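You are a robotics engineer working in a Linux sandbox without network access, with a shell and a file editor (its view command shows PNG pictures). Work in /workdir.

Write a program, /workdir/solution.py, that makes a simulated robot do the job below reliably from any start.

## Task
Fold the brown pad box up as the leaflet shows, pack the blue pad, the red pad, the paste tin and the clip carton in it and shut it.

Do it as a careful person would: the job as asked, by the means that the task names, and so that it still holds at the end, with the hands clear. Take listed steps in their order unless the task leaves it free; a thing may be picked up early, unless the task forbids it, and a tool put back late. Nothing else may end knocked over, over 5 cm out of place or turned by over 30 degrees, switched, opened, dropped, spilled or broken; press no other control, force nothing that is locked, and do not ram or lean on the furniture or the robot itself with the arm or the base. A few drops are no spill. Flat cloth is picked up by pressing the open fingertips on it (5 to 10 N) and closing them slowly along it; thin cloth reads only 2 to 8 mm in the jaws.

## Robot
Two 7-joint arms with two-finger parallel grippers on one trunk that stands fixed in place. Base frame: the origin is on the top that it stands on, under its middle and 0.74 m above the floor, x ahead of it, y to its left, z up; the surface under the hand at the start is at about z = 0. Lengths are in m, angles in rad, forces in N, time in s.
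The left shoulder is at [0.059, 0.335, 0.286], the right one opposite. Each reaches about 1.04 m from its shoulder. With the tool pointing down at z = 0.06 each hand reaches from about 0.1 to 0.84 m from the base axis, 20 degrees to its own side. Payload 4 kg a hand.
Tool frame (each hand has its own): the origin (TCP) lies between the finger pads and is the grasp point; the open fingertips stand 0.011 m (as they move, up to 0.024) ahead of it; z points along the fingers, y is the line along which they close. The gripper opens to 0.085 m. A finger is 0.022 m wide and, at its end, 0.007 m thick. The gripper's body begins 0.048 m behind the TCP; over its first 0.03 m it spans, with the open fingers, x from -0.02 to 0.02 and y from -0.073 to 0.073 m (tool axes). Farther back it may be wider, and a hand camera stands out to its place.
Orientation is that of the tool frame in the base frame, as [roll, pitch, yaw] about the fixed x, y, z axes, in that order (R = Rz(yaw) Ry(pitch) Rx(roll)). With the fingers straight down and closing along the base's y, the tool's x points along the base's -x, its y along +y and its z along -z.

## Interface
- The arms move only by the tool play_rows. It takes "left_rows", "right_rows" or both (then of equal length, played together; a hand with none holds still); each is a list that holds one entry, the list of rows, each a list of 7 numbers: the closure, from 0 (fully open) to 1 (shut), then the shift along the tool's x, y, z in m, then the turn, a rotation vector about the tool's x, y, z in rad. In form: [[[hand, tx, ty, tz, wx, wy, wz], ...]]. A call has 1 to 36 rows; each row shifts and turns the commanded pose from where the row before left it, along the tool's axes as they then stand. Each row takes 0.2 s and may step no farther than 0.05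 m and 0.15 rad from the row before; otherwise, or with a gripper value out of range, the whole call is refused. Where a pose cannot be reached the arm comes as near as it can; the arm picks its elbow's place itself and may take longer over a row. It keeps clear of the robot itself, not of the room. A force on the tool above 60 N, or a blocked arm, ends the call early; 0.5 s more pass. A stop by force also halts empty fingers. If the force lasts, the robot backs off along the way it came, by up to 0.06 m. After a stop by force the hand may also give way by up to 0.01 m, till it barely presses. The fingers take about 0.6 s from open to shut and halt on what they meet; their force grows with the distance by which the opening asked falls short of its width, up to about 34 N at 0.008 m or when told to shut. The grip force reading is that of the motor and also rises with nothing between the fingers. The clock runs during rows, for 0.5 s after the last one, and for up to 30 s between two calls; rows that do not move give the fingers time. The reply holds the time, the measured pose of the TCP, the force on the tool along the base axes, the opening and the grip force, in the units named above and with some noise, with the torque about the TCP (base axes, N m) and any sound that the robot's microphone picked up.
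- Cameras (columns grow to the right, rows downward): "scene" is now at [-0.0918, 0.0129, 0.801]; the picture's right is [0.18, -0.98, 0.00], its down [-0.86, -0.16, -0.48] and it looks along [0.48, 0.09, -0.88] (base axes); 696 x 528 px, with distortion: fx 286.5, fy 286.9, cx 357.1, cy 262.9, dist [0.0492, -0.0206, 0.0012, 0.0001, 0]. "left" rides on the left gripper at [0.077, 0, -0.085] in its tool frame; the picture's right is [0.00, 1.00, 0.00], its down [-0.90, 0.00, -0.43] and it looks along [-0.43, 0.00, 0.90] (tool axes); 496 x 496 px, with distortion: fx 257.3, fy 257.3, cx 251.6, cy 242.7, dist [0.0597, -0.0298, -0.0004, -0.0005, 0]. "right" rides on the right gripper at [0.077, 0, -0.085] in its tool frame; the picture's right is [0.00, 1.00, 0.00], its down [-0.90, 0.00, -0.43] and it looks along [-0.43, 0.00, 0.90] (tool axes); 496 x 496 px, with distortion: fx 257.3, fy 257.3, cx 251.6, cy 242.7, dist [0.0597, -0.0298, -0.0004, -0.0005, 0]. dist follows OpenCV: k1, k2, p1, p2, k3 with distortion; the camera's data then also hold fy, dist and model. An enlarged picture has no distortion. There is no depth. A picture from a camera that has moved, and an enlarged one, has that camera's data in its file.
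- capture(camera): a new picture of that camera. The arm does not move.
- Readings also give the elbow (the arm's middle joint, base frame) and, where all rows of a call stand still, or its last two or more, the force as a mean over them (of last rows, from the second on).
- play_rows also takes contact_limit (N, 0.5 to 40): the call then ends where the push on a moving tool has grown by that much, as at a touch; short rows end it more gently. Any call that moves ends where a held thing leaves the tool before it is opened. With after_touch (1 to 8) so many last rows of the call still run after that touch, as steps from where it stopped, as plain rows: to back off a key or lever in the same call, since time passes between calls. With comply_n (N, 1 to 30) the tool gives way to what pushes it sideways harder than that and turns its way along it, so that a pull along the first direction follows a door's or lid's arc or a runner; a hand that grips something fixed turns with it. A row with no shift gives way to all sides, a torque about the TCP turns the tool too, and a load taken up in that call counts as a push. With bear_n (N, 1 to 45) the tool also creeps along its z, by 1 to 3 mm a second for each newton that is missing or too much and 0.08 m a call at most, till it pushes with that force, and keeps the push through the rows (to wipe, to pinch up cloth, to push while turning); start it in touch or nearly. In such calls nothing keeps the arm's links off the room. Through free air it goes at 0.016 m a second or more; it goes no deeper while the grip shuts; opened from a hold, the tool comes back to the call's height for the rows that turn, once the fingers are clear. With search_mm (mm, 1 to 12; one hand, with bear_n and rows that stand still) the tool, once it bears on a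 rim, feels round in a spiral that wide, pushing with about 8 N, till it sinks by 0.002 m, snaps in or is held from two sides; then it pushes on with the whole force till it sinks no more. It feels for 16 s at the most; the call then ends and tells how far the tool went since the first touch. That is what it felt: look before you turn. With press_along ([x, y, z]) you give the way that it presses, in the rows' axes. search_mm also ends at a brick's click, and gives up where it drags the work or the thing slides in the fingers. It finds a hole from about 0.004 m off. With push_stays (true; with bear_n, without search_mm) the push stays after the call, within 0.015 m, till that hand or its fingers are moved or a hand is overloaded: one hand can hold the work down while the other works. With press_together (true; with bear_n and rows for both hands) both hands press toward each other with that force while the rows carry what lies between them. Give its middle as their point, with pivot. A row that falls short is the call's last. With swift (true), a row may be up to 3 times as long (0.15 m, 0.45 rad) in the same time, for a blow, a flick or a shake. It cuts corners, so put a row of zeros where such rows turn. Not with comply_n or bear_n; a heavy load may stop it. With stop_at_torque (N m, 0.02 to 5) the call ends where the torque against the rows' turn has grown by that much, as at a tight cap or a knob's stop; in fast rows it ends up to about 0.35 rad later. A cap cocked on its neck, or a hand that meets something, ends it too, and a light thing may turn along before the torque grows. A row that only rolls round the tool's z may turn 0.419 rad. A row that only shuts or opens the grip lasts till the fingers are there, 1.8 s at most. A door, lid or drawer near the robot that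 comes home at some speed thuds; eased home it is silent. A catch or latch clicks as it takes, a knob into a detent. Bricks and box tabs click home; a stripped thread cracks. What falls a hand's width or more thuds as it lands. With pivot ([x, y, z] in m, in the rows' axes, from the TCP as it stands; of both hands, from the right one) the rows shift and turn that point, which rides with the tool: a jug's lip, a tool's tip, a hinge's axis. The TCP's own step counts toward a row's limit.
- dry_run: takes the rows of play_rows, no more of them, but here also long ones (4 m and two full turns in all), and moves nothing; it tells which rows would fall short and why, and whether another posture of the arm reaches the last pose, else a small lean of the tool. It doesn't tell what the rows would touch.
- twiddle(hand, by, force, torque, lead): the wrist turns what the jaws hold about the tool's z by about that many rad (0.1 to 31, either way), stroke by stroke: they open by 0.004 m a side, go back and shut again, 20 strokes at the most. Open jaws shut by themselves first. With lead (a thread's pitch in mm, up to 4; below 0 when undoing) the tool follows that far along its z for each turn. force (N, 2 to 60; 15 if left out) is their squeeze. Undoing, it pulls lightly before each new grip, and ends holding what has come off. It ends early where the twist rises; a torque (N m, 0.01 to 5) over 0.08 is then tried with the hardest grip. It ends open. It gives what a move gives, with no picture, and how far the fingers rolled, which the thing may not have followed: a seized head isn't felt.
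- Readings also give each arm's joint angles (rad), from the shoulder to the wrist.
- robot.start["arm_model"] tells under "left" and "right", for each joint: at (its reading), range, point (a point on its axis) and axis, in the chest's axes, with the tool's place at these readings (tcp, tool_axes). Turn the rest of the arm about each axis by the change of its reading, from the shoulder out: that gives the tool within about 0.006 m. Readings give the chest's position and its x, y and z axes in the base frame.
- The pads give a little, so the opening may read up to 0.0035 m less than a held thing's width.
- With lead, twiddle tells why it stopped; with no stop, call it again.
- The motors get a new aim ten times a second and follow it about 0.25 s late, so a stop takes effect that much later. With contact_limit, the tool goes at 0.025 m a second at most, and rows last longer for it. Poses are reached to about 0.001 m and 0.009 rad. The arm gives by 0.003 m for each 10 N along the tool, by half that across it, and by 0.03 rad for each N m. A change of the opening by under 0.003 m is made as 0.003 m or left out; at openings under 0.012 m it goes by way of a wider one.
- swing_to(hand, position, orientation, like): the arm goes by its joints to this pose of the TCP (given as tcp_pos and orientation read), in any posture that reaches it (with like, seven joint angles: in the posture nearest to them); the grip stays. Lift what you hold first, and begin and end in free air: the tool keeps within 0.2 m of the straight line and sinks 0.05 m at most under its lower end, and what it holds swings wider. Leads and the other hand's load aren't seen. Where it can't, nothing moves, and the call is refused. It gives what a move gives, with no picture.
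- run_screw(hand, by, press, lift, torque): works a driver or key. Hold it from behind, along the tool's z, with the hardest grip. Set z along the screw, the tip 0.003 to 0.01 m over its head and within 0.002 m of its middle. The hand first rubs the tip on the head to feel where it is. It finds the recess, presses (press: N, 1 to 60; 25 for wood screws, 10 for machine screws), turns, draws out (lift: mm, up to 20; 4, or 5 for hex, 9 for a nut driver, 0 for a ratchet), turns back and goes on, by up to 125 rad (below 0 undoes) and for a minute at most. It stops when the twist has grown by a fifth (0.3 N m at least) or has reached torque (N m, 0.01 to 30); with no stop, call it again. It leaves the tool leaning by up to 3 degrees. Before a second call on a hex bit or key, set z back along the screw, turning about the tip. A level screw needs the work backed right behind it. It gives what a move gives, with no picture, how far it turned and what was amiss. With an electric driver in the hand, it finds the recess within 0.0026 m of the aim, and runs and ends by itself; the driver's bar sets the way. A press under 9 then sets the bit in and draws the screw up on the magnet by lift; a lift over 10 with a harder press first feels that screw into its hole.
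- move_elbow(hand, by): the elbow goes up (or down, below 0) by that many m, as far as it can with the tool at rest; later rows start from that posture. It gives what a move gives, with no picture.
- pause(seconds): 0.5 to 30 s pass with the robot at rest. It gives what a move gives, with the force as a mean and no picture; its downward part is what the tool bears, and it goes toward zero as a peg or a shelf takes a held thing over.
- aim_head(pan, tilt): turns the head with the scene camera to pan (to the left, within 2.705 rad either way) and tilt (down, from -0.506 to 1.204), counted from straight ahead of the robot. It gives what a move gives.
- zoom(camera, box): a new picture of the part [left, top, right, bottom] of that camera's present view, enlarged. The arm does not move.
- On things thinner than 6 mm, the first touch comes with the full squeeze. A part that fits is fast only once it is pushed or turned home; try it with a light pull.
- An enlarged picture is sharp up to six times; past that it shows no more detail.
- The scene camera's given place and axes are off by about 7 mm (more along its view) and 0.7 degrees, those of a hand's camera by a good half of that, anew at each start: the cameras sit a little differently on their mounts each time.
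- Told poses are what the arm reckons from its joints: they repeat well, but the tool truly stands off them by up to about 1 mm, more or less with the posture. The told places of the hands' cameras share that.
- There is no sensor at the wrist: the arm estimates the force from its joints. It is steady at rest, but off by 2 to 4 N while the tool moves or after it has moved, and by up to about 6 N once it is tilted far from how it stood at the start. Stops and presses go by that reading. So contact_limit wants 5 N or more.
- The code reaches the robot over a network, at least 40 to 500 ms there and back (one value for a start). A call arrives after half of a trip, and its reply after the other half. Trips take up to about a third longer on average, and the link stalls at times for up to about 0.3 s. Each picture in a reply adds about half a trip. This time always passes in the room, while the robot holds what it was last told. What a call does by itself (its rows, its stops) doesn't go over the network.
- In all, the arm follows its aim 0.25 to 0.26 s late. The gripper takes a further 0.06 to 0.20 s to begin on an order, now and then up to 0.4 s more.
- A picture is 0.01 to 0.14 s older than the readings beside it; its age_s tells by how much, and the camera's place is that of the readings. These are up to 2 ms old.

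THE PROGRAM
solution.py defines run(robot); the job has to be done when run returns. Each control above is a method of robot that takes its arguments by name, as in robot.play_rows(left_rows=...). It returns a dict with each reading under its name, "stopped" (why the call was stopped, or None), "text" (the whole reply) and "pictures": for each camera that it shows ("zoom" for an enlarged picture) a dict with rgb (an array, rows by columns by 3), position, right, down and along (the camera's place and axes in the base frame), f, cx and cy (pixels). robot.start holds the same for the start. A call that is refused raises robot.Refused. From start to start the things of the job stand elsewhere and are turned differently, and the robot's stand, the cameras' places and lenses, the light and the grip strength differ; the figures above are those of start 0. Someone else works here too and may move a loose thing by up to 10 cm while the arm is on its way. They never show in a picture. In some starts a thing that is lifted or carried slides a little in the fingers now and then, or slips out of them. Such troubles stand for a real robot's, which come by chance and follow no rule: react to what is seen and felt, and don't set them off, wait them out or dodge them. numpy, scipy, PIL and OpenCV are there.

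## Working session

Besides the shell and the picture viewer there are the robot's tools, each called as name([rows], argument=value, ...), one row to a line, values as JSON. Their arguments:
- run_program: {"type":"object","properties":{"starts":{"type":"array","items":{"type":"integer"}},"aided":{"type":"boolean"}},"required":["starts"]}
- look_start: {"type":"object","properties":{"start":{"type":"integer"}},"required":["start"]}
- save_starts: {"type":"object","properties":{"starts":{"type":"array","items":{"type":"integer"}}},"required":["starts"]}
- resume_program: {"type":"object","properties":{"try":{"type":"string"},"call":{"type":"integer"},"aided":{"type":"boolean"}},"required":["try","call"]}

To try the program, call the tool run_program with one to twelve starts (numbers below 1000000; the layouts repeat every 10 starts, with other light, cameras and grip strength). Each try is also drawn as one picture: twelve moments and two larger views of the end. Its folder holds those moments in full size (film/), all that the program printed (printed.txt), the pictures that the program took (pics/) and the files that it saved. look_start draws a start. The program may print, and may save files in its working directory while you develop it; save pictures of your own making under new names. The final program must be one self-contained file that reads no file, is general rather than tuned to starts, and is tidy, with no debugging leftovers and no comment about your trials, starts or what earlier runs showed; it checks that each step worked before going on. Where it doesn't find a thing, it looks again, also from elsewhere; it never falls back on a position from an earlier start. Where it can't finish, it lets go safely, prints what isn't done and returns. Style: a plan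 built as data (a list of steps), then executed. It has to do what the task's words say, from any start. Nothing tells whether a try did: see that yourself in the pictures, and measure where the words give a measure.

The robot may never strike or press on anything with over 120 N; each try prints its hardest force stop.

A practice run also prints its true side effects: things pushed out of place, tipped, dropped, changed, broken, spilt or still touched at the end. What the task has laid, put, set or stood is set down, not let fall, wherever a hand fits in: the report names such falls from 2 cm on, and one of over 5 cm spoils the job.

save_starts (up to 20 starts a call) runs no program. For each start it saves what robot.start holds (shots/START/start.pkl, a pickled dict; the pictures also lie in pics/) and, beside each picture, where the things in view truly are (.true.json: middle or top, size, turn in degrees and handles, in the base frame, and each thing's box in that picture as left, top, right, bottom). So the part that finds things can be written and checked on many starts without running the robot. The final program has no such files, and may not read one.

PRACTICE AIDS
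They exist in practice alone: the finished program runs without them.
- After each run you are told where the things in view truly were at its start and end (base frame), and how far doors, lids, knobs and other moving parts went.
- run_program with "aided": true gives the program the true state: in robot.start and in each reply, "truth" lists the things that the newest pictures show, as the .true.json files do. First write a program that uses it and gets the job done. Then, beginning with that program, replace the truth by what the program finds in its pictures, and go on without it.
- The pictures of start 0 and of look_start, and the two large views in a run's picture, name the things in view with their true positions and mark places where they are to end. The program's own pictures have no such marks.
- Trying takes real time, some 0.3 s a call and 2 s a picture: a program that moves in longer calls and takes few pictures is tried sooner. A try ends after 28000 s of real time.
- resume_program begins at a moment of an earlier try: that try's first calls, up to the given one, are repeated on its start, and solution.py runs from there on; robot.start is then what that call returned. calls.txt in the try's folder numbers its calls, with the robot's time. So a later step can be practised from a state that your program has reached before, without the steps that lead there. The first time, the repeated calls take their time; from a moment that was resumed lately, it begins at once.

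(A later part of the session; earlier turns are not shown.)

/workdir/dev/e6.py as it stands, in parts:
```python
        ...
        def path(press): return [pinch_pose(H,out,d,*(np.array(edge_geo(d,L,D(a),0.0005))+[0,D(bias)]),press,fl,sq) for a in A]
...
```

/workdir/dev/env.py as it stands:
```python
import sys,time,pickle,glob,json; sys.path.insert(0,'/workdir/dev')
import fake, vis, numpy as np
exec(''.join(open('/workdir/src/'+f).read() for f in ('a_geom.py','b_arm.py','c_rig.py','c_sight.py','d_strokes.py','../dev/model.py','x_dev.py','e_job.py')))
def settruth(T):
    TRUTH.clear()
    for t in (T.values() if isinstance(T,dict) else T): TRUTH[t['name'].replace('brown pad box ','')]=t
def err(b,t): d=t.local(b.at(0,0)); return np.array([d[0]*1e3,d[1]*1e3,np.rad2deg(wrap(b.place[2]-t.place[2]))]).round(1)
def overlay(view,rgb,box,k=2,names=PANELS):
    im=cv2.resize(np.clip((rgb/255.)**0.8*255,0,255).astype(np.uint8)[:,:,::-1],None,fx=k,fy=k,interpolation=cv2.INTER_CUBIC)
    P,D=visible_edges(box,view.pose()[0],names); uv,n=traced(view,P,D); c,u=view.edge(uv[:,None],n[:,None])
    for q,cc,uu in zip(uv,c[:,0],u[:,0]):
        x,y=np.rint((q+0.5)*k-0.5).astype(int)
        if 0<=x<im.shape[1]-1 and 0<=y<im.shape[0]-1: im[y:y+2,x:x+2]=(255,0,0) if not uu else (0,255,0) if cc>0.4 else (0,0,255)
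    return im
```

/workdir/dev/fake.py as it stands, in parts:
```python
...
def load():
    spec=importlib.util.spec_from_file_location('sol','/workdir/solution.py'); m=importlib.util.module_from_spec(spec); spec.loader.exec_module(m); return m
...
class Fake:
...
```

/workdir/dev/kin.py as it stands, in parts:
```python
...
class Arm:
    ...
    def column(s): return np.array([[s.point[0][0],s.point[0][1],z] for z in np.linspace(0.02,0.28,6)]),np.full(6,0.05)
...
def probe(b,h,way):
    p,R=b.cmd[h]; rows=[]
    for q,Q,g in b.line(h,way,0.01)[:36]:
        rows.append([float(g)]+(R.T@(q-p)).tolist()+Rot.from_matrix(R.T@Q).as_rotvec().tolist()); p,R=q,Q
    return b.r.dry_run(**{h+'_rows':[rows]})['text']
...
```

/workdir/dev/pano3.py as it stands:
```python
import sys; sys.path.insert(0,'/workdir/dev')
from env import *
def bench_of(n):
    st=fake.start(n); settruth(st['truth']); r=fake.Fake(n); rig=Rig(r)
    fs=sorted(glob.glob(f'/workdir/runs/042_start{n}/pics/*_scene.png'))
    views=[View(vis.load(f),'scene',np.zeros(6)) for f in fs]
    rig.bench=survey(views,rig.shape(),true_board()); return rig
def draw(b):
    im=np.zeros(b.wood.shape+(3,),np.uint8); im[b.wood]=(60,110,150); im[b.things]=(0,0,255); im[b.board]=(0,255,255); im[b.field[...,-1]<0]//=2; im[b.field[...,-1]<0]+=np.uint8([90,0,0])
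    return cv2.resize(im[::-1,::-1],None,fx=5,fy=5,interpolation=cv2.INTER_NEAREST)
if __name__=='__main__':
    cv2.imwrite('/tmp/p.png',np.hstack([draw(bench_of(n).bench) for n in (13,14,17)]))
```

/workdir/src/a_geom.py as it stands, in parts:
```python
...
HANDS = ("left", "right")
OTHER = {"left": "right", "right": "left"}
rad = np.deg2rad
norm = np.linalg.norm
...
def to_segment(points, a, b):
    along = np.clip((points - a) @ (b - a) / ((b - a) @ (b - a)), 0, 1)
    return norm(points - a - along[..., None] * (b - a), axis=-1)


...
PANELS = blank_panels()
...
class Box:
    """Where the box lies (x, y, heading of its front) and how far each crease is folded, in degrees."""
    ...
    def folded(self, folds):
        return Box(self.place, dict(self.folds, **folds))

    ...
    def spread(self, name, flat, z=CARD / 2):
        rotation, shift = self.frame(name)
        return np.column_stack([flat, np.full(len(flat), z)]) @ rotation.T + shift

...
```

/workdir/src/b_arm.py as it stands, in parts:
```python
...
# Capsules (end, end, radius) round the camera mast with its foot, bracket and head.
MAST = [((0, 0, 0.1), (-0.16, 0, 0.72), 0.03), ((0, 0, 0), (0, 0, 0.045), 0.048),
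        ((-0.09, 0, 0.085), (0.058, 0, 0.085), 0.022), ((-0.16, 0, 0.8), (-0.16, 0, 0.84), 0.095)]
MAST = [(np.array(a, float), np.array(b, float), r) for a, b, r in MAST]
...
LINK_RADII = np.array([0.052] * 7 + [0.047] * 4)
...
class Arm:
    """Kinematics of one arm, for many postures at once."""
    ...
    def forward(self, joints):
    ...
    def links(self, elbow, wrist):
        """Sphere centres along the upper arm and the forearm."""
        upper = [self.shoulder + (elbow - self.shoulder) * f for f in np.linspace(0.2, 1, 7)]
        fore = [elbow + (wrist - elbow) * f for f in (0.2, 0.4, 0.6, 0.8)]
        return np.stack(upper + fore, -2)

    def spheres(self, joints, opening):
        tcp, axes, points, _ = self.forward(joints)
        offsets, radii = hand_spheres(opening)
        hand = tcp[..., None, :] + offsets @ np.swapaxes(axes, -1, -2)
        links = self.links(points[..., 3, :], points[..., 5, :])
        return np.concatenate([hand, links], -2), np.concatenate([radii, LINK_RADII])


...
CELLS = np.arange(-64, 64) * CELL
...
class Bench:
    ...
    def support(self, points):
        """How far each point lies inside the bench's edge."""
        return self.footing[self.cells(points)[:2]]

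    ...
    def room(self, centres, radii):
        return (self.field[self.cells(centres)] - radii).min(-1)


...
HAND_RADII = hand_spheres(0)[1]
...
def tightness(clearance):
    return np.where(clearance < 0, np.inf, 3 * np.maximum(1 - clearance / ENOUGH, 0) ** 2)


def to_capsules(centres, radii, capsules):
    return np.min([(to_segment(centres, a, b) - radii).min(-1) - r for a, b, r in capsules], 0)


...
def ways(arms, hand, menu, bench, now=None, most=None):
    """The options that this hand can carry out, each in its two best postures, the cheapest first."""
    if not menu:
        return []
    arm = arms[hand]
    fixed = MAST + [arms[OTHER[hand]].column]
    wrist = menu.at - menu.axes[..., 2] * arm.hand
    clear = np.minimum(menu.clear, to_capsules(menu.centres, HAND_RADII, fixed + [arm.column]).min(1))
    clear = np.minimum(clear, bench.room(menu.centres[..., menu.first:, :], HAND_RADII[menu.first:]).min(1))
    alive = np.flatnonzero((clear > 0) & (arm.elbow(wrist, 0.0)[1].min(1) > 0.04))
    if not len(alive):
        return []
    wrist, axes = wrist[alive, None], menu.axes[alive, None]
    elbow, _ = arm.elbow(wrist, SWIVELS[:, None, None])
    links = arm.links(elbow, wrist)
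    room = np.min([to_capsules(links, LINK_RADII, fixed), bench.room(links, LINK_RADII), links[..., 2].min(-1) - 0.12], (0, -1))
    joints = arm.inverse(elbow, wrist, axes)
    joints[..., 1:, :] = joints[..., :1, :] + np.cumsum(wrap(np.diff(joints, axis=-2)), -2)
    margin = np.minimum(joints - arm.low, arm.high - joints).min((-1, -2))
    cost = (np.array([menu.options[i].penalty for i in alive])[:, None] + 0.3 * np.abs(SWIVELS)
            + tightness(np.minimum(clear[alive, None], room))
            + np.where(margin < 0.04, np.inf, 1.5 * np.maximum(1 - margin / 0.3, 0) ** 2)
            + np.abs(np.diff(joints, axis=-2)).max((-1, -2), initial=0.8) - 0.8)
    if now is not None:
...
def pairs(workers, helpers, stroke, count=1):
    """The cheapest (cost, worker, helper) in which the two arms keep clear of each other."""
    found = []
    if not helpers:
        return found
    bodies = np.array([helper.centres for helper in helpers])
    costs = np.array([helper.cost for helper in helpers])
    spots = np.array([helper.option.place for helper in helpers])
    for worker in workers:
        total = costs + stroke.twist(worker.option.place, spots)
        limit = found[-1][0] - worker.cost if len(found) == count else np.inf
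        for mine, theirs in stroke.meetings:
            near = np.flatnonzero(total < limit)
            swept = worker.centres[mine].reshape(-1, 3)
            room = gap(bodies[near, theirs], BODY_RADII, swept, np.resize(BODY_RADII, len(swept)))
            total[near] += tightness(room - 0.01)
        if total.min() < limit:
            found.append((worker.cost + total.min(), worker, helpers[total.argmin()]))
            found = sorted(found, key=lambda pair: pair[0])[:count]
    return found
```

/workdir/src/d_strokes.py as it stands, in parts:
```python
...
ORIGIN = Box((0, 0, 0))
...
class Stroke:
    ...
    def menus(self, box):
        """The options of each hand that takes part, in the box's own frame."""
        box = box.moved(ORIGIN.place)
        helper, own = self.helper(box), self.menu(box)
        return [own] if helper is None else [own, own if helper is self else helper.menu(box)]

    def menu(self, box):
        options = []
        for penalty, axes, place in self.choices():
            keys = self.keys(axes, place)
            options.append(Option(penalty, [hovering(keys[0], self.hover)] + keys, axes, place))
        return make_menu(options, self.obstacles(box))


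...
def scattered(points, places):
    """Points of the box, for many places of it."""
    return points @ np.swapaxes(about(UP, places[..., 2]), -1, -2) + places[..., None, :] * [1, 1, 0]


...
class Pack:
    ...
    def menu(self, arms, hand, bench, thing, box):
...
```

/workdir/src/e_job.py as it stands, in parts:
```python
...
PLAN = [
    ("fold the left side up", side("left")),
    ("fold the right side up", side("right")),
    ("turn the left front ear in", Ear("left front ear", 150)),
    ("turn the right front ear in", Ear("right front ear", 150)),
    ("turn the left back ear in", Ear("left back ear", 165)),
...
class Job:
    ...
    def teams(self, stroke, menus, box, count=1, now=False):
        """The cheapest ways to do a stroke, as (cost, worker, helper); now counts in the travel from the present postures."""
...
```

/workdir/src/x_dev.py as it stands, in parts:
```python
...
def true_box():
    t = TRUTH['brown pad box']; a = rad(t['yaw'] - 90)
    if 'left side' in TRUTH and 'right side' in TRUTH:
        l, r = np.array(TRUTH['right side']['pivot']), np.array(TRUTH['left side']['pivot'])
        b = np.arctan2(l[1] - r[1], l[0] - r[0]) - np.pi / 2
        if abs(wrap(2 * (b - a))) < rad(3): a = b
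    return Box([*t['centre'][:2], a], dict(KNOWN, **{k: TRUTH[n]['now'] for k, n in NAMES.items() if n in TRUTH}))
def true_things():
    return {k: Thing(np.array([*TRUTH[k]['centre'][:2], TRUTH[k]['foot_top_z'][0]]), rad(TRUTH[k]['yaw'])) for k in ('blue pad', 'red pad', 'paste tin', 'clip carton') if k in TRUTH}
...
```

run_program(starts=[13,17,15], aided=true)

```text
start 13: the program ran to its end; ended at 766 s after 434 calls; force stops 0; side effects: none; picture: runs/048_start13/film.png
truly, at the start (base frame, m): brown pad box middle [0.077, -0.127, 0.002], turned 51.0 degrees; blue pad middle [0.344, -0.049, 0.021], turned 51.0 degrees; brown pad box inside top [0.075, -0.126, 0.003], turned 51.0 degrees; red pad middle [0.286, 0.001, 0.021], turned 46.0 degrees; paste tin middle [0.226, 0.053, 0.023], turned 57.0 degrees; clip carton middle [0.169, 0.102, 0.023], turned 53.0 degrees; pad kit board middle [0.256, 0.027, 0.006], turned 49.0 degrees; brown pad box inner wall middle [0.182, -0.212, 0.002], turned to -0.0 degrees (shut 90.0, open 0.0); brown pad box right front ear middle [0.233, -0.073, 0.002], turned to -0.0 degrees (shut 90.0, open 0.0); brown pad box wall top middle [0.163, -0.197, 0.002], turned to -0.0 degrees (shut 90.0, open 0.0); brown pad box front wall middle [0.144, -0.181, 0.002], turned to -0.0 degrees (shut 90.0, open 0.0)
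truly, at the end (base frame, m): brown pad box middle [0.077, -0.127, 0.002], turned 51.0 degrees; blue pad middle [0.344, -0.049, 0.021], turned 51.0 degrees; red pad middle [0.286, 0.001, 0.021], turned 46.0 degrees; paste tin middle [0.226, 0.053, 0.023], turned 57.0 degrees; brown pad box left back ear middle [-0.077, -0.184, 0.002], turned to 0.0 degrees (shut 90.0, open 0.0); brown pad box left lid wing middle [-0.137, -0.124, 0.002], turned to 0.0 degrees (shut 90.0, open 0.0); brown pad box left side middle [-0.011, -0.237, 0.002], turned to 0.0 degrees (shut 90.0, open 0.0); brown pad box back wall middle [0.01, -0.074, 0.002], turned to -0.0 degrees (shut 90.0, open 0.0); brown pad box lid middle [-0.053, -0.024, 0.002], turned to -0.0 degrees (shut 90.0, open 0.0); brown pad box lid flap middle [-0.113, 0.024, 0.002], turned to 0.0 degrees (shut 90.0, open 0.0); brown pad box front wall middle [0.144, -0.181, 0.002], turned to -0.0 degrees (shut 90.0, open 0.0); brown pad box wall top middle [0.163, -0.197, 0.002], turned to -0.0 degrees (shut 90.0, open 0.0); brown pad box right lid wing middle [0.026, 0.08, 0.002], turned to 0.0 degrees (shut 90.0, open 0.0); brown pad box inner wall middle [0.182, -0.212, 0.002], turned to -0.0 degrees (shut 90.0, open 0.0); pad box leaflet middle [-0.263, 0.151, 0.133], turned 41.0 degrees; brown pad box right front ear middle [0.233, -0.073, 0.002], turned to -0.0 degrees (shut 90.0, open 0.0)
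truly, parts that move: brown pad box inner wall turns from 90 (shut) to 0 (open) degrees: -0 at the start, -0 to -0 on the way, -0 at the end; brown pad box right front ear turns from 90 (shut) to 0 (open) degrees: -0 at the start, -0 to -0 on the way, -0 at the end; brown pad box wall top turns from 90 (shut) to 0 (open) degrees: -0 at the start, -0 to -0 on the way, -0 at the end; brown pad box front wall turns from 90 (shut) to 0 (open) degrees: -0 at the start, -0 to -0 on the way, -0 at the end; brown pad box right side turns from 90 (shut) to 0 (open) degrees: 0 at the start, 0 to 0 on the way, 0 at the end; brown pad box left front ear turns from 90 (shut) to 0 (open) degrees: -0 at the start, -0 to -0 on the way, -0 at the end; brown pad box right back ear turns from 90 (shut) to 0 (open) degrees: 0 at the start, 0 to 0 on the way, 0 at the end; brown pad box back wall turns from 90 (shut) to 0 (open) degrees: -0 at the start, -0 to -0 on the way, -0 at the end
420 44
----------------------------------------------------------------------------------------------------------------------------------------------------------------------------------------------------------------------------------------------------------------------------------------------------------------------------------------------------------------------------------------------------------------------------------------------------------------------------------------------------------------------------------------------------------------------------------------------------------------------------------------------------------------------------------------------------------------------------------------------------------------------------------------------------------------------------------------------------------------------------------------------------------------------------------------------------------------------------------------------------------------------------------------------------------------------------------------------------------------------------------------------------------------------------------------------------------------------------------------------------------------------------------------------------------------------------------------------------------------------------------------------------------------------------------------------------------------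--------------------------------------------------------------------------------------------------------------------------------------------------------------------------------------------------------------------------------------------------------------------------------------------------------------------------------------------------------------------------------------------------------------------------------------------------------------------------------------------------------------------------------------------------------------------------------------------------------------------------------------------------------------------------------------------------------------------------------------------------------------------------------------------------------------------------------------------------------------------------------------------------------------------------------------------------------------------------------------------------------------------------------

start 17: the program ran to its end; ended at 737 s after 434 calls; force stops 0; side effects: none; picture: runs/048_start17/film.png
truly, at the start (base frame, m): brown pad box middle [0.021, -0.182, 0.002], turned 43.0 degrees; blue pad middle [0.354, -0.043, 0.021], turned 50.0 degrees; brown pad box inside top [0.02, -0.181, 0.003], turned 43.0 degrees; red pad middle [0.297, 0.009, 0.021], turned 45.0 degrees; paste tin middle [0.238, 0.062, 0.023], turned 56.0 degrees; clip carton middle [0.183, 0.113, 0.023], turned 52.0 degrees; pad kit board middle [0.268, 0.035, 0.006], turned 48.0 degrees; brown pad box inner wall middle [0.113, -0.281, 0.002], turned to -0.0 degrees (shut 90.0, open 0.0)
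truly, at the end (base frame, m): brown pad box middle [0.021, -0.182, 0.002], turned 43.0 degrees; blue pad middle [0.354, -0.043, 0.021], turned 50.0 degrees; brown pad box inside top [0.02, -0.181, 0.003], turned 43.0 degrees; red pad middle [0.297, 0.009, 0.021], turned 45.0 degrees; paste tin middle [0.238, 0.062, 0.023], turned 56.0 degrees; clip carton middle [0.183, 0.113, 0.023], turned 52.0 degrees; brown pad box left back ear middle [-0.14, -0.214, 0.002], turned to 0.0 degrees (shut 90.0, open 0.0); brown pad box left side middle [-0.082, -0.277, 0.002], turned to 0.0 degrees (shut 90.0, open 0.0); brown pad box left lid wing middle [-0.189, -0.146, 0.002], turned to 0.0 degrees (shut 90.0, open 0.0); brown pad box back wall middle [-0.037, -0.119, 0.002], turned to -0.0 degrees (shut 90.0, open 0.0); brown pad box lid middle [-0.091, -0.059, 0.002], turned to -0.0 degrees (shut 90.0, open 0.0); brown pad box left front ear middle [-0.023, -0.342, 0.002], turned to -0.0 degrees (shut 90.0, open 0.0); brown pad box lid flap middle [-0.143, -0.003, 0.002], turned to 0.0 degrees (shut 90.0, open 0.0); brown pad box front wall middle [0.079, -0.245, 0.002], turned to -0.0 degrees (shut 90.0, open 0.0); brown pad box wall top middle [0.096, -0.263, 0.002], turned to -0.0 degrees (shut 90.0, open 0.0); brown pad box inner wall middle [0.113, -0.281, 0.002], turned to -0.0 degrees (shut 90.0, open 0.0)
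truly, parts that move: brown pad box inner wall turns from 90 (shut) to 0 (open) degrees: -0 at the start, -0 to -0 on the way, -0 at the end; brown pad box right front ear turns from 90 (shut) to 0 (open) degrees: -0 at the start, -0 to -0 on the way, -0 at the end; brown pad box wall top turns from 90 (shut) to 0 (open) degrees: -0 at the start, -0 to -0 on the way, -0 at the end; brown pad box front wall turns from 90 (shut) to 0 (open) degrees: -0 at the start, -0 to -0 on the way, -0 at the end; brown pad box right side turns from 90 (shut) to 0 (open) degrees: 0 at the start, 0 to 0 on the way, 0 at the end; brown pad box right back ear turns from 90 (shut) to 0 (open) degrees: 0 at the start, 0 to 0 on the way, 0 at the end; brown pad box left front ear turns from 90 (shut) to 0 (open) degrees: -0 at the start, -0 to -0 on the way, -0 at the end; brown pad box back wall turns from 90 (shut) to 0 (open) degrees: -0 at the start, -0 to -0 on the way, -0 at the end
420 41
----------------------------------------------------------------------------------------------------------------------------------------------------------------------------------------------------------------------------------------------------------------------------------------------------------------------------------------------------------------------------------------------------------------------------------------------------------------------------------------------------------------------------------------------------------------------------------------------------------------------------------------------------------------------------------------------------------------------------------------------------------------------------------------------------------------------------------------------------------------------------------------------------------------------------------------------------------------------------------------------------------------------------------------------------------------------------------------------------------------------------------------------------------------------------------------------------------------------------------------------------------------------------------------------------------------------------------------------------------------------------------------------------------------------------------------------------------------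--------------------------------------------------------------------------------------------------------------------------------------------------------------------------------------------------------------------------------------------------------------------------------------------------------------------------------------------------------------------------------------------------------------------------------------------------------------------------------------------------------------------------------------------------------------------------------------------------------------------------------------------------------------------------------------------------------------------------------------------------------------------------------------------------------------------------------------------------------------------------------------------------------------------------------------------------------------------------------------------------------------------------------

start 15: the program ran to its end; ended at 779 s after 434 calls; force stops 0; side effects: none; picture: runs/048_start15/film.png
truly, at the start (base frame, m): brown pad box middle [0.047, -0.164, 0.002], turned 45.0 degrees; blue pad middle [0.316, -0.062, 0.021], turned 41.0 degrees; brown pad box inside top [0.046, -0.163, 0.003], turned 45.0 degrees; red pad middle [0.268, -0.002, 0.021], turned 36.0 degrees; paste tin middle [0.218, 0.059, 0.023], turned 47.0 degrees; clip carton middle [0.171, 0.118, 0.023], turned 43.0 degrees; pad kit board middle [0.243, 0.028, 0.006], turned 39.0 degrees; brown pad box right front ear middle [0.209, -0.127, 0.002], turned to -0.0 degrees (shut 90.0, open 0.0); brown pad box right side middle [0.147, -0.065, 0.002], turned to 0.0 degrees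 (shut 90.0, open 0.0); brown pad box right back ear middle [0.087, -0.005, 0.002], turned to 0.0 degrees (shut 90.0, open 0.0); brown pad box wall top middle [0.125, -0.243, 0.002], turned to -0.0 degrees (shut 90.0, open 0.0); brown pad box inner wall middle [0.143, -0.26, 0.002], turned to -0.0 degrees (shut 90.0, open 0.0); brown pad box front wall middle [0.108, -0.225, 0.002], turned to -0.0 degrees (shut 90.0, open 0.0); brown pad box right lid wing middle [0.021, 0.048, 0.002], turned to 0.0 degrees (shut 90.0, open 0.0)
truly, at the end (base frame, m): brown pad box middle [0.047, -0.164, 0.002], turned 45.0 degrees; blue pad middle [0.316, -0.062, 0.021], turned 41.0 degrees; brown pad box inside top [0.046, -0.163, 0.003], turned 45.0 degrees; red pad middle [0.268, -0.002, 0.021], turned 36.0 degrees; paste tin middle [0.218, 0.059, 0.023], turned 47.0 degrees; clip carton middle [0.171, 0.118, 0.023], turned 43.0 degrees; brown pad box left lid wing middle [-0.164, -0.136, 0.002], turned to 0.0 degrees (shut 90.0, open 0.0); brown pad box lid middle [-0.07, -0.046, 0.002], turned to -0.0 degrees (shut 90.0, open 0.0); brown pad box left back ear middle [-0.112, -0.203, 0.002], turned to 0.0 degrees (shut 90.0, open 0.0); brown pad box back wall middle [-0.013, -0.103, 0.002], turned to -0.0 degrees (shut 90.0, open 0.0); brown pad box lid flap middle [-0.124, 0.008, 0.002], turned to 0.0 degrees (shut 90.0, open 0.0); brown pad box left side middle [-0.052, -0.263, 0.002], turned to 0.0 degrees (shut 90.0, open 0.0); brown pad box right lid wing middle [0.021, 0.048, 0.002], turned to 0.0 degrees (shut 90.0, open 0.0); brown pad box right back ear middle [0.087, -0.005, 0.002], turned to 0.0 degrees (shut 90.0, open 0.0); brown pad box left front ear middle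 [0.01, -0.326, 0.002], turned to -0.0 degrees (shut 90.0, open 0.0); brown pad box front wall middle [0.108, -0.225, 0.002], turned to -0.0 degrees (shut 90.0, open 0.0)
truly, parts that move: brown pad box right front ear turns from 90 (shut) to 0 (open) degrees: -0 at the start, -0 to -0 on the way, -0 at the end; brown pad box right side turns from 90 (shut) to 0 (open) degrees: 0 at the start, 0 to 0 on the way, 0 at the end; brown pad box right back ear turns from 90 (shut) to 0 (open) degrees: 0 at the start, 0 to 0 on the way, 0 at the end; brown pad box wall top turns from 90 (shut) to 0 (open) degrees: -0 at the start, -0 to -0 on the way, -0 at the end; brown pad box inner wall turns from 90 (shut) to 0 (open) degrees: -0 at the start, -0 to -0 on the way, -0 at the end; brown pad box front wall turns from 90 (shut) to 0 (open) degrees: -0 at the start, -0 to -0 on the way, -0 at the end; brown pad box right lid wing turns from 90 (shut) to 0 (open) degrees: 0 at the start, 0 to 0 on the way, 0 at the end; brown pad box back wall turns from 90 (shut) to 0 (open) degrees: -0 at the start, -0 to -0 on the way, -0 at the end
420 38
-----------------------------------------------------------------------------------------------------------------------------------------------------------------------------------------------------------------------------------------------------------------------------------------------------------------------------------------------------------------------------------------------------------------------------------------------------------------------------------------------------------------------------------------------------------------------------------------------------------------------------------------------------------------------------------------------------------------------------------------------------------------------------------------------------------------------------------------------------------------------------------------------------------------------------------------------------------------------------------------------------------------------------------------------------------------------------------------------------------------------------------------------------------------------------------------------------------------------------------------------------------------------------------------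-------------------------------------------------------------------------------------------------------------------------------------------------------------------------------------------------------------------------------------------------------------------------------------------------------------------------------------------------------------------------------------------------------------------------------------------------------------------------------------------------------------------------------------------------------------------------------------------------------------------------------------------------------------------------------------------------------------------------------------------------------------------------------------------------------------------------------------------------------------------------------------------------------------------------------------------------------------------------------------------------------------------------------------------------------------------------------------------------------------------------------------------------------------------------------------------------------
```

```bash
cd /workdir; cat > dev/probe.py <<'EOF'
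import sys; sys.path.insert(0,'/workdir/dev')
from env import *
rows=[]
for n in (13,15,17):
    d=pickle.load(open(f'/workdir/runs/048_start{n}/probe.pkl','rb'))
    arms={h:Arm(d['model'][h],np.array(d['chest'])) for h in HANDS}
    for e in d['log']:
        a,o=arms[e['hand']],arms[OTHER[e['hand']]]
        def comps(q):
            C,r=a.spheres(q,0.0); Co,ro=o.spheres(e['other'],0.0); nh=len(HAND_RADII)
            D=norm(C[:,None]-Co[None],axis=-1)-r[:,None]-ro[None]
            m=np.array([to_segment(C,A,B)-r-R for A,B,R in MAST])
            i,j=np.unravel_index(D.argmin(),D.shape); mi,mj=np.unravel_index(m.argmin(),m.shape)
            upper=C[[nh,nh+2,nh+4]]
            own=min((to_segment(C[:nh],*a.column[:2])-r[:nh]-0.07).min(),(norm(C[:nh,None]-upper,axis=-1).min(-1)-r[:nh]-0.052).min())
            oc=(to_segment(C,*o.column[:2])-r-0.07).min()
            return D.min(),i,j,m.min(),mi,mj,own,oc
        off=np.nan if e['got'] is None else norm(a.forward(e['got'])[2][3]-a.forward(e['like'])[2][3])
        rows.append((n,e['hand']=='left',off,*comps(e['like']),*(comps(e['got']) if e['got'] is not None else [np.nan]*8),e['like'][1], 0 if e['got'] is None else np.abs(e['got']-e['like']).max()))
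R=np.array(rows,float)
if __name__=='__main__':
    off=R[:,2]; ref=np.isnan(off); bad=ref|(off>0.02)
    print(len(R),ref.sum(),(off>0.02).sum(),np.nanpercentile(off,[50,80,90,95]))
    arm,mast,own,oc=R[:,3],R[:,6],R[:,9],R[:,10]
    for name,x,others in (('arm',arm,np.minimum(mast,np.minimum(own,oc))),('mast',mast,np.minimum(arm,np.minimum(own,oc))),('own',own,np.minimum(arm,np.minimum(mast,oc)))):
        print(name)
        for lo in np.arange(-0.015,0.06,0.005):
            s=(x>=lo)&(x<lo+0.005)&(others>0.035)
            print('  %.3f n%3d ref%3d off%3d'%(lo,s.sum(),(ref&s).sum(),((off>0.02)&s).sum()))
    print('bad with room'); 
    for r in R[bad&(np.minimum(arm,mast)>0.02)][:45]: print(np.round(r[[1,2,3,4,5,6,7,8,9,10,19,20]],3))
EOF
OMP_NUM_THREADS=1 python3 dev/probe.py
```

```text
1260 123 5 [0.003 0.007 0.009 0.011]
arm
  -0.015 n  0 ref  0 off  0
  -0.010 n  7 ref  5 off  0
  -0.005 n 34 ref 15 off  0
  0.000 n 29 ref 10 off  0
  0.005 n 47 ref  9 off  0
  0.010 n 52 ref  2 off  0
  0.015 n 36 ref  1 off  0
  0.020 n 48 ref  2 off  0
  0.025 n 46 ref  1 off  0
  0.030 n 49 ref  1 off  0
  0.035 n 59 ref  1 off  1
  0.040 n 47 ref  0 off  0
  0.045 n 47 ref  1 off  1
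  0.050 n 14 ref  0 off  0
  0.055 n  7 ref  0 off  0
mast
  -0.015 n  0 ref  0 off  0
  -0.010 n  5 ref  2 off  0
  -0.005 n 31 ref  8 off  0
  0.000 n 47 ref  8 off  0
  0.005 n 31 ref  4 off  0
  0.010 n 40 ref  0 off  0
  0.015 n 53 ref  0 off  0
  0.020 n 40 ref  0 off  1
  0.025 n 61 ref  1 off  0
  0.030 n 45 ref  0 off  0
  0.035 n 55 ref  0 off  0
  0.040 n 49 ref  0 off  0
  0.045 n 39 ref  1 off  1
  0.050 n 15 ref  0 off  0
  0.055 n  8 ref  0 off  0
own
  -0.015 n  0 ref  0 off  0
  -0.010 n  0 ref  0 off  0
  -0.005 n  1 ref  0 off  0
  0.000 n  0 ref  0 off  0
  0.005 n  1 ref  0 off  0
  0.010 n  1 ref  0 off  0
  0.015 n  0 ref  0 off  0
  0.020 n  1 ref  0 off  0
  0.025 n  0 ref  0 off  0
  0.030 n  4 ref  0 off  0
  0.035 n  3 ref  0 off  0
  0.040 n  8 ref  0 off  0
  0.045 n  2 ref  0 off  0
  0.050 n  3 ref  0 off  0
  0.055 n  7 ref  0 off  1
bad with room
[ 1.       nan  0.036  6.    11.     0.027  0.    13.     0.095  0.294  0.268  0.   ]
[ 0.     0.022  0.039 16.    26.     0.079  0.    10.     0.058  0.339 -0.226  0.092]
[ 1.       nan  0.046 26.    26.     0.047  0.    24.     0.284  0.093  0.86   0.   ]
[ 0.       nan  0.031 20.    16.     0.082  0.    14.     0.078  0.388  0.233  0.   ]
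[ 0.       nan  0.038 10.     9.     0.081  0.    10.     0.12   0.39  -0.115  0.   ]
[ 0.       nan  0.023  9.    13.     0.05   0.    24.     0.199  0.125  0.609  0.   ]
[ 1.     0.022  0.026 15.    14.     0.126  0.     7.     0.009  0.391 -0.17   0.079]
[ 1.       nan  0.027 24.    27.     0.154  0.    21.     0.297  0.097  0.966  0.   ]
[ 0.     0.022  0.036 17.    27.     0.021  0.     7.     0.077  0.314  0.136  0.088]
[ 1.     0.074  0.047  4.    10.     0.047  0.    16.     0.097  0.3    0.034  0.229]
[ 1.       nan  0.02   9.     7.     0.044  0.    27.     0.187  0.232  0.532  0.   ]
```

```bash
cd /workdir; cat > /tmp/q.py <<'EOF'
import sys; sys.path.insert(0,'/workdir/dev')
from probe import *
off=R[:,2]; ref=np.isnan(off); arm,mast=R[:,3],R[:,6]
grp=lambda i: 'tip' if i<4 else 'knuckle' if i<8 else 'palm' if i<10 else 'cam' if i<13 else 'wrist%d'%(i-13) if i<17 else 'upper' if i<22 else 'elbow' if i<25 else 'fore'
from collections import defaultdict
T=defaultdict(lambda:([],[]))
for r,f in zip(R,ref):
    if r[6]>0.02 and r[3]<0.05: T[tuple(sorted((grp(int(r[4])),grp(int(r[5])))))][int(f)].append(r[3])
    if r[3]>0.03 and r[6]<0.03: T[('mast%d'%r[7],grp(int(r[8])))][int(f)].append(r[6])
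for k,(a,b) in sorted(T.items()):
    if b or len(a)>8: print(k,'ok n%d min'%len(a),np.round(np.sort(a)[:4]*1e3),'ref',np.round(np.sort(b)[::-1][:6]*1e3))
EOF
OMP_NUM_THREADS=1 python3 /tmp/q.py
```

```text
('cam', 'cam') ok n130 min [-6. -4. -4. -4.] ref [17. -2. -3. -3. -7.]
('cam', 'knuckle') ok n92 min [-5. -4.  2.  4.] ref [36.  4. -3.]
('cam', 'palm') ok n22 min [-6. -3.  1.  4.] ref [38.  9.  6.  5.  3. -1.]
('cam', 'upper') ok n10 min [24. 25. 26. 32.] ref []
('cam', 'wrist0') ok n24 min [-2. -2. 10. 10.] ref [-6.]
('cam', 'wrist1') ok n17 min [ 3.  3.  4. 11.] ref []
('cam', 'wrist2') ok n9 min [-7.  3. 26. 30.] ref []
('elbow', 'fore') ok n0 min [] ref [27.  1.]
('elbow', 'wrist3') ok n10 min [ 7. 15. 15. 22.] ref []
('fore', 'fore') ok n7 min [-3. -0. 15. 18.] ref [46. 19.  2. -7.]
('fore', 'wrist2') ok n4 min [-6. 10. 11. 14.] ref [11.  1. -2.]
('fore', 'wrist3') ok n39 min [-5. -3. -3. -1.] ref [ 7.  6.  4.  1.  0. -3.]
('knuckle', 'knuckle') ok n120 min [-3. -1.  2.  4.] ref [ 8.  5.  4.  3.  1. -2.]
('knuckle', 'palm') ok n17 min [14. 21. 23. 26.] ref [20. 10.  8.  7.  6.  5.]
('knuckle', 'tip') ok n10 min [12. 33. 34. 36.] ref []
('mast0', 'cam') ok n70 min [-6. -4. -3. -3.] ref []
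('mast0', 'elbow') ok n10 min [15. 16. 17. 19.] ref [ 7.  5.  2.  1. -1. -1.]
('mast0', 'fore') ok n35 min [-8. -3. -2.  0.] ref [2. 1.]
('mast0', 'knuckle') ok n79 min [-4. -4. -3. -3.] ref [ 6.  6. -1.]
('mast0', 'palm') ok n9 min [ 5. 11. 19. 22.] ref [ 8.  2.  2. -2. -5.]
('mast0', 'tip') ok n11 min [-4. -3.  3.  4.] ref [ 3. -3.]
('mast0', 'wrist0') ok n12 min [ 3.  9. 10. 16.] ref [27. -2. -3.]
('mast0', 'wrist1') ok n14 min [-9.  4.  5.  7.] ref []
('mast0', 'wrist3') ok n48 min [-4. -4. -3. -2.] ref [-3. -6.]
('palm', 'tip') ok n2 min [21. 48.] ref [-4.]
('palm', 'wrist0') ok n1 min [27.] ref [23.]
('tip', 'tip') ok n4 min [ 9. 15. 31. 33.] ref [ 8.  1. -4. -6.]
('upper', 'wrist3') ok n22 min [ 0.  7.  8. 11.] ref [31.  7.  7.  4.  2.]
('wrist0', 'wrist0') ok n0 min [] ref [-3.]
('wrist2', 'wrist3') ok n12 min [ 4.  5.  7. 15.] ref [2.]
('wrist3', 'wrist3') ok n18 min [ 9. 13. 13. 19.] ref [ 6.  6.  2. -3. -3.]
```

```bash
cd /workdir; python3 - <<'EOF'
import re
p='src/b_arm.py'; s=open(p).read()
s=s.replace('''    def spheres(self, joints, opening):''','''    def fence(self, centres):
        """How far spheres keep from the plane behind the mast, which an arm does not reach through."""
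        x, y, z = np.moveaxis(centres, -1, 0)
        return np.hypot(y - 0.15 * self.shoulder[1], np.maximum(x + 0.26 * z, 0)).min(-1) - 0.03

    def spheres(self, joints, opening):''')
s=s.replace('''    clear = np.minimum(clear, bench.room(menu.centres[..., menu.first:, :], HAND_RADII[menu.first:]).min(1))
''','''    clear = np.min([clear, arm.fence(menu.centres).min(1),
                    bench.room(menu.centres[..., menu.first:, :], HAND_RADII[menu.first:]).min(1)], 0)
''')
s=s.replace('''    room = np.min([to_capsules(links, LINK_RADII, fixed), bench.room(links, LINK_RADII), links[..., 2].min(-1) - 0.12], (0, -1))''',
'''    room = np.min([to_capsules(links, LINK_RADII, fixed), bench.room(links, LINK_RADII), arm.fence(links),
                   links[..., 2].min(-1) - 0.12], (0, -1))''')
s=s.replace('''MAST = [((0, 0, 0.1), (-0.16, 0, 0.72), 0.03), ((0, 0, 0), (0, 0, 0.045), 0.048),''','''MAST = [((0, 0, 0.1), (-0.16, 0, 0.72), 0.04), ((0, 0, 0), (0, 0, 0.045), 0.048),''')
s=s.replace("tightness(room - 0.01)","tightness(room - 0.016)")
open(p,'w').write(s)
EOF
cat dev/place2.py dev/place.py
```

```text
import sys; sys.path.insert(0,'/workdir/dev')
from pano3 import *
n=int(sys.argv[1]); rig=bench_of(n); job=Job(fake.Fake(n)); job.rig=rig; job.box=true_box(); job.things=true_things(); bench=rig.bench
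box,tests=ORIGIN,[]
for _,step in PLAN:
    if isinstance(step,Stroke): tests.append((step,(step.menu(box),step.helper(box).menu(box)),step.swept(box))); box=box.folded(step.result)
places = np.array(list(itertools.product(CELLS[24:-24:2], CELLS[16:-16:2], rad(np.arange(-180, 180, 15)))))
body, flat = (np.vstack([ORIGIN.spread(name, PANELS[name].outline) for name in names]) for names in (("base", "lid"), PANELS))
places = places[bench.support(scattered(body, places)).min(1) > 0.01]
margin = bench.margin(scattered(flat, places)).min(1)
places, margin = places[margin > 0.012], margin[margin > 0.012]
swept = np.unique(np.round(np.vstack([t[2] for t in tests]) / 0.03), axis=0) * 0.03
room = to_capsules(scattered(swept, places), 0, MAST + [arm.column for arm in rig.arms.values()])
places=places[room>0.04]; print(len(places)); t=time.time()
C=np.array([[min([p[0] for p in job.pairs(s,m,Box(p))],default=np.inf) for s,m,_ in tests] for p in places])
pickle.dump((places,C),open('/tmp/C%d.pkl'%n,'wb')); print(time.time()-t)
print('feasible',np.isfinite(C).sum(0),'\ncheap',(C<3).sum(0))
X=np.minimum(C,20)
for name,cols in (('all',range(15)),('tray',range(10)),('lid',range(10,15)),('back+close',(13,14))):
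    print(name)
    for i in np.argsort(X[:,cols].sum(1))[:6]: print('  ',places[i]*[1,1,57.3],C[i].round(1))
import sys; sys.path.insert(0,'/workdir/dev')
from pano3 import *
for n in map(int,sys.argv[1:]):
    rig=bench_of(n); job=Job(fake.Fake(n)); job.rig=rig; job.box=true_box(); job.things=true_things()
    p=job.choose_place(); im=draw(rig.bench)
    for b,c in ((job.box,(255,255,255)),(Box(p),(0,255,0))):
        for k,q in PANELS.items():
            P=b.spread(k,q.outline); cv2.polylines(im,[np.int32((0.8-0.00625-P[:,1::-1])/0.0025)],True,c)
    for y in (0.335,-0.335): cv2.circle(im,(int((0.8-y)/0.0025),int((0.8-0.059)/0.0025)),24,(255,255,255),-1)
    cv2.circle(im,(320,320),19,(80,80,80),-1)
    cv2.imwrite('/tmp/place%d.png'%n,im)
```

```bash
cd /workdir; cat > dev/place2.py <<'EOF'
import sys; sys.path.insert(0,'/workdir/dev')
from pano3 import *
n=int(sys.argv[1]); rig=bench_of(n); job=Job(fake.Fake(n)); job.rig=rig; job.box=true_box(); job.things=true_things(); bench=rig.bench
box,tests=ORIGIN,[]
for _,step in PLAN:
    if isinstance(step,Stroke): tests.append((step,step.menus(box),step.swept(box))); box=box.folded(step.result)
places = np.array(list(itertools.product(CELLS[24:-24:2], CELLS[16:-16:2], rad(np.arange(-180, 180, 15)))))
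body, flat = (np.vstack([ORIGIN.spread(name, PANELS[name].outline) for name in names]) for names in (("base", "lid"), PANELS))
places = places[bench.support(scattered(body, places)).min(1) > 0.01]
margin = bench.margin(scattered(flat, places)).min(1)
places, margin = places[margin > 0.012], margin[margin > 0.012]
swept = np.unique(np.round(np.vstack([t[2] for t in tests]) / 0.03), axis=0) * 0.03
room = to_capsules(scattered(swept, places), 0, MAST + [arm.column for arm in rig.arms.values()])
places=places[room>0.04]; print(len(places)); t=time.time()
C=np.array([[min([p[0] for p in job.teams(s,m,Box(p))],default=np.inf) for s,m,_ in tests] for p in places])
pickle.dump((places,C),open('/tmp/C%d.pkl'%n,'wb')); print(time.time()-t)
print('feasible',np.isfinite(C).sum(0),'\ncheap',(C<3).sum(0))
X=np.minimum(C,20)
for name,cols in (('all',range(15)),('tray',range(10)),('lid',range(10,15)),('back+close',(13,14))):
    print(name)
    for i in np.argsort(X[:,cols].sum(1))[:6]: print('  ',places[i]*[1,1,57.3],C[i].round(1))
EOF
export OMP_NUM_THREADS=1; (python3 dev/place2.py 13 > /tmp/a13.txt & python3 dev/place2.py 17 > /tmp/a17.txt; wait); cat /tmp/a13.txt /tmp/a17.txt
```

```text
50
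117.01492667198181
feasible [45 47 49 48 50 50 23 39 33 23 44 42 44  7 21] 
cheap [43 47 47 48 49 47 18 34 31 19 41 31 41  0 11]
all
   [ -0.15   -0.225 -15.001] [1.3 0.5 0.7 1.6 1.2 0.5 1.7 1.9 0.9 1.3 1.7 1.  0.8 inf 2. ]
   [-0.175 -0.225  0.   ] [2.1 0.5 0.8 1.7 1.3 0.5 0.9 1.7 0.7 0.9 2.4 2.  1.1 inf 1. ]
   [  -0.225   -0.25  -135.01 ] [1.  0.8 0.8 0.6 1.4 1.2 1.1 1.7 0.6 0.8 1.5 4.4 1.2 inf 1.7]
   [  -0.25   -0.25 -135.01] [0.9 1.2 0.6 0.7 0.9 1.2 2.6 1.6 0.6 1.7 1.3 4.7 1.3 inf 1.9]
   [  -0.225   -0.275 -120.009] [1.1 0.4 0.9 0.8 1.1 0.8 1.7 1.6 0.6 2.2 0.4 4.2 2.  inf 3.8]
   [  -0.225   -0.275 -135.01 ] [0.8 1.  0.7 0.7 1.6 0.9 2.7 1.7 0.7 1.7 4.2 2.8 1.  inf 2. ]
tray
   [ -0.2    -0.275 -90.007] [0.6 0.4 2.4 0.5 0.6 0.6 0.5 1.6 0.7 0.8 1.  0.7 inf inf inf]
   [ -0.2    -0.3   -90.007] [1.3 0.4 1.8 1.  0.5 0.6 0.5 1.5 0.8 0.8 0.5 0.6 inf inf inf]
   [  -0.225   -0.25  -135.01 ] [1.  0.8 0.8 0.6 1.4 1.2 1.1 1.7 0.6 0.8 1.5 4.4 1.2 inf 1.7]
   [  -0.225   -0.25  -120.009] [1.3 0.4 0.9 0.7 0.7 1.3 1.  1.5 0.6 1.7 1.2 4.6 inf inf 9.6]
   [  -0.25    -0.225 -135.01 ] [1.  1.  0.7 0.6 0.7 2.2 1.2 1.6 0.6 0.6 1.1 inf 1.8 inf 2.6]
   [ -0.225  -0.275 -75.006] [0.4 2.2 1.  1.6 0.6 0.7 0.6 1.6 0.8 0.9 1.  0.6 inf inf inf]
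lid
   [ -0.15   -0.225 -15.001] [1.3 0.5 0.7 1.6 1.2 0.5 1.7 1.9 0.9 1.3 1.7 1.  0.8 inf 2. ]
   [-0.175 -0.225  0.   ] [2.1 0.5 0.8 1.7 1.3 0.5 0.9 1.7 0.7 0.9 2.4 2.  1.1 inf 1. ]
   [-0.175 -0.175 45.003] [4.3 1.6 2.5 0.9 0.6 1.  1.9 2.  0.8 1.1 1.  0.9 3.8 inf 1.5]
   [ -0.25   -0.15  120.009] [0.7 0.6 0.6 2.2 0.6 0.8 inf inf inf inf 0.4 0.6 1.  5.4 inf]
   [ -0.275  -0.15  120.009] [1.4 0.9 0.7 2.7 0.6 0.7 inf inf inf inf 0.5 0.4 1.1 5.5 inf]
   [ -0.275  -0.175 120.009] [3.4 0.6 0.7 2.4 0.7 0.7 inf 3.2 inf inf 1.7 0.5 1.  4.4 inf]
back+close
   [  -0.3     -0.2   -150.011] [0.7 inf 0.8 1.6 1.3 4.6 inf 1.9 0.9 2.7 1.8 inf 1.1 6.5 2. ]
   [-0.2   -0.175 30.002] [inf 1.  2.8 1.1 3.4 0.8 0.6 2.1 0.8 1.  1.3 1.  inf inf 1. ]
   [-0.175 -0.225  0.   ] [2.1 0.5 0.8 1.7 1.3 0.5 0.9 1.7 0.7 0.9 2.4 2.  1.1 inf 1. ]
   [  -0.275   -0.225 -150.011] [0.7 2.5 0.7 0.7 1.4 2.  inf 1.8 1.1 1.4 2.  inf 0.9 inf 1.4]
   [-0.175 -0.175 45.003] [4.3 1.6 2.5 0.9 0.6 1.  1.9 2.  0.8 1.1 1.  0.9 3.8 inf 1.5]
   [  -0.225   -0.25  -135.01 ] [1.  0.8 0.8 0.6 1.4 1.2 1.1 1.7 0.6 0.8 1.5 4.4 1.2 inf 1.7]
62
143.5949695110321
feasible [55 58 61 58 60 59 39 55 49 38 55 43 56  9 33] 
cheap [51 55 56 55 57 55 30 50 46 30 52 28 47  0 18]
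all
   [-0.175 -0.25   0.   ] [1.1 0.5 0.7 1.6 0.9 0.5 0.6 1.7 0.6 0.9 1.3 4.2 1.3 inf 1.2]
   [ -0.15   -0.225 -15.001] [1.3 0.5 0.7 1.6 1.2 0.5 1.7 1.9 0.9 1.3 1.7 1.  0.8 inf 2. ]
   [-0.175 -0.225  0.   ] [2.1 0.5 0.8 1.7 1.3 0.5 0.8 1.6 0.7 0.9 2.3 2.  1.  inf 1. ]
   [  -0.225   -0.25  -135.01 ] [1.  0.8 0.8 0.6 1.5 1.1 0.8 1.7 0.6 0.6 1.5 4.4 1.2 inf 1.7]
   [  -0.25   -0.25 -135.01] [0.9 0.9 0.6 0.7 1.1 1.5 1.6 1.6 0.6 0.9 1.3 4.5 1.3 inf 1.9]
   [  -0.225   -0.275 -135.01 ] [0.8 1.  0.7 0.6 1.7 0.9 1.7 1.7 0.7 1.1 4.2 2.8 1.  inf 2. ]
tray
   [ -0.2    -0.275 -90.007] [0.6 0.4 2.4 0.4 0.6 0.6 0.5 1.6 0.7 0.8 1.  0.7 inf inf inf]
   [  -0.225   -0.275 -105.008] [1.2 0.4 1.2 0.9 0.6 0.6 0.7 1.5 0.6 1.2 0.6 inf inf inf inf]
   [ -0.2    -0.3   -90.007] [1.3 0.4 1.8 0.9 0.5 0.6 0.5 1.5 0.8 0.8 0.5 0.6 inf inf inf]
   [-0.175 -0.25   0.   ] [1.1 0.5 0.7 1.6 0.9 0.5 0.6 1.7 0.6 0.9 1.3 4.2 1.3 inf 1.2]
   [  -0.225   -0.25  -120.009] [1.3 0.4 0.9 0.7 0.7 1.3 1.  1.5 0.6 0.8 1.2 4.5 inf inf 9.5]
   [  -0.225   -0.25  -135.01 ] [1.  0.8 0.8 0.6 1.5 1.1 0.8 1.7 0.6 0.6 1.5 4.4 1.2 inf 1.7]
lid
   [ -0.15   -0.225 -15.001] [1.3 0.5 0.7 1.6 1.2 0.5 1.7 1.9 0.9 1.3 1.7 1.  0.8 inf 2. ]
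   [-0.175 -0.175 45.003] [4.4 1.6 2.5 1.2 0.6 1.  2.  2.1 0.8 1.1 1.  0.9 3.1 inf 1.4]
   [-0.175 -0.225  0.   ] [2.1 0.5 0.8 1.7 1.3 0.5 0.8 1.6 0.7 0.9 2.3 2.  1.  inf 1. ]
   [-0.2   -0.175 30.002] [inf 1.  2.7 1.2 3.1 0.8 0.6 2.1 0.8 1.  1.3 1.  3.3 inf 1. ]
   [  -0.3     -0.225 -180.013] [0.6 2.4 2.1 inf 1.  1.1 1.8 1.9 0.9 2.4 0.8 2.1 0.9 inf 3. ]
   [ -0.3    -0.225 135.01 ] [2.6 0.5 1.1 1.2 2.  0.7 1.3 1.8 0.8 3.  2.1 0.4 1.2 3.5 inf]
back+close
   [  -0.3     -0.2   -150.011] [0.7 inf 0.8 1.6 0.9 5.5 inf 1.9 0.9 1.4 1.8 inf 1.1 6.5 1.6]
   [-0.225 -0.175 30.002] [inf 0.8 1.7 1.  4.1 0.7 0.9 2.5 0.9 1.4 1.3 1.3 inf inf 1. ]
   [-0.2   -0.175 30.002] [inf 1.  2.7 1.2 3.1 0.8 0.6 2.1 0.8 1.  1.3 1.  3.3 inf 1. ]
   [-0.175 -0.225  0.   ] [2.1 0.5 0.8 1.7 1.3 0.5 0.8 1.6 0.7 0.9 2.3 2.  1.  inf 1. ]
   [-0.175 -0.25   0.   ] [1.1 0.5 0.7 1.6 0.9 0.5 0.6 1.7 0.6 0.9 1.3 4.2 1.3 inf 1.2]
   [  -0.275   -0.225 -150.011] [0.7 2.5 0.7 0.7 1.7 1.8 4.  1.8 1.1 1.  2.  inf 0.9 inf 1.3]
```

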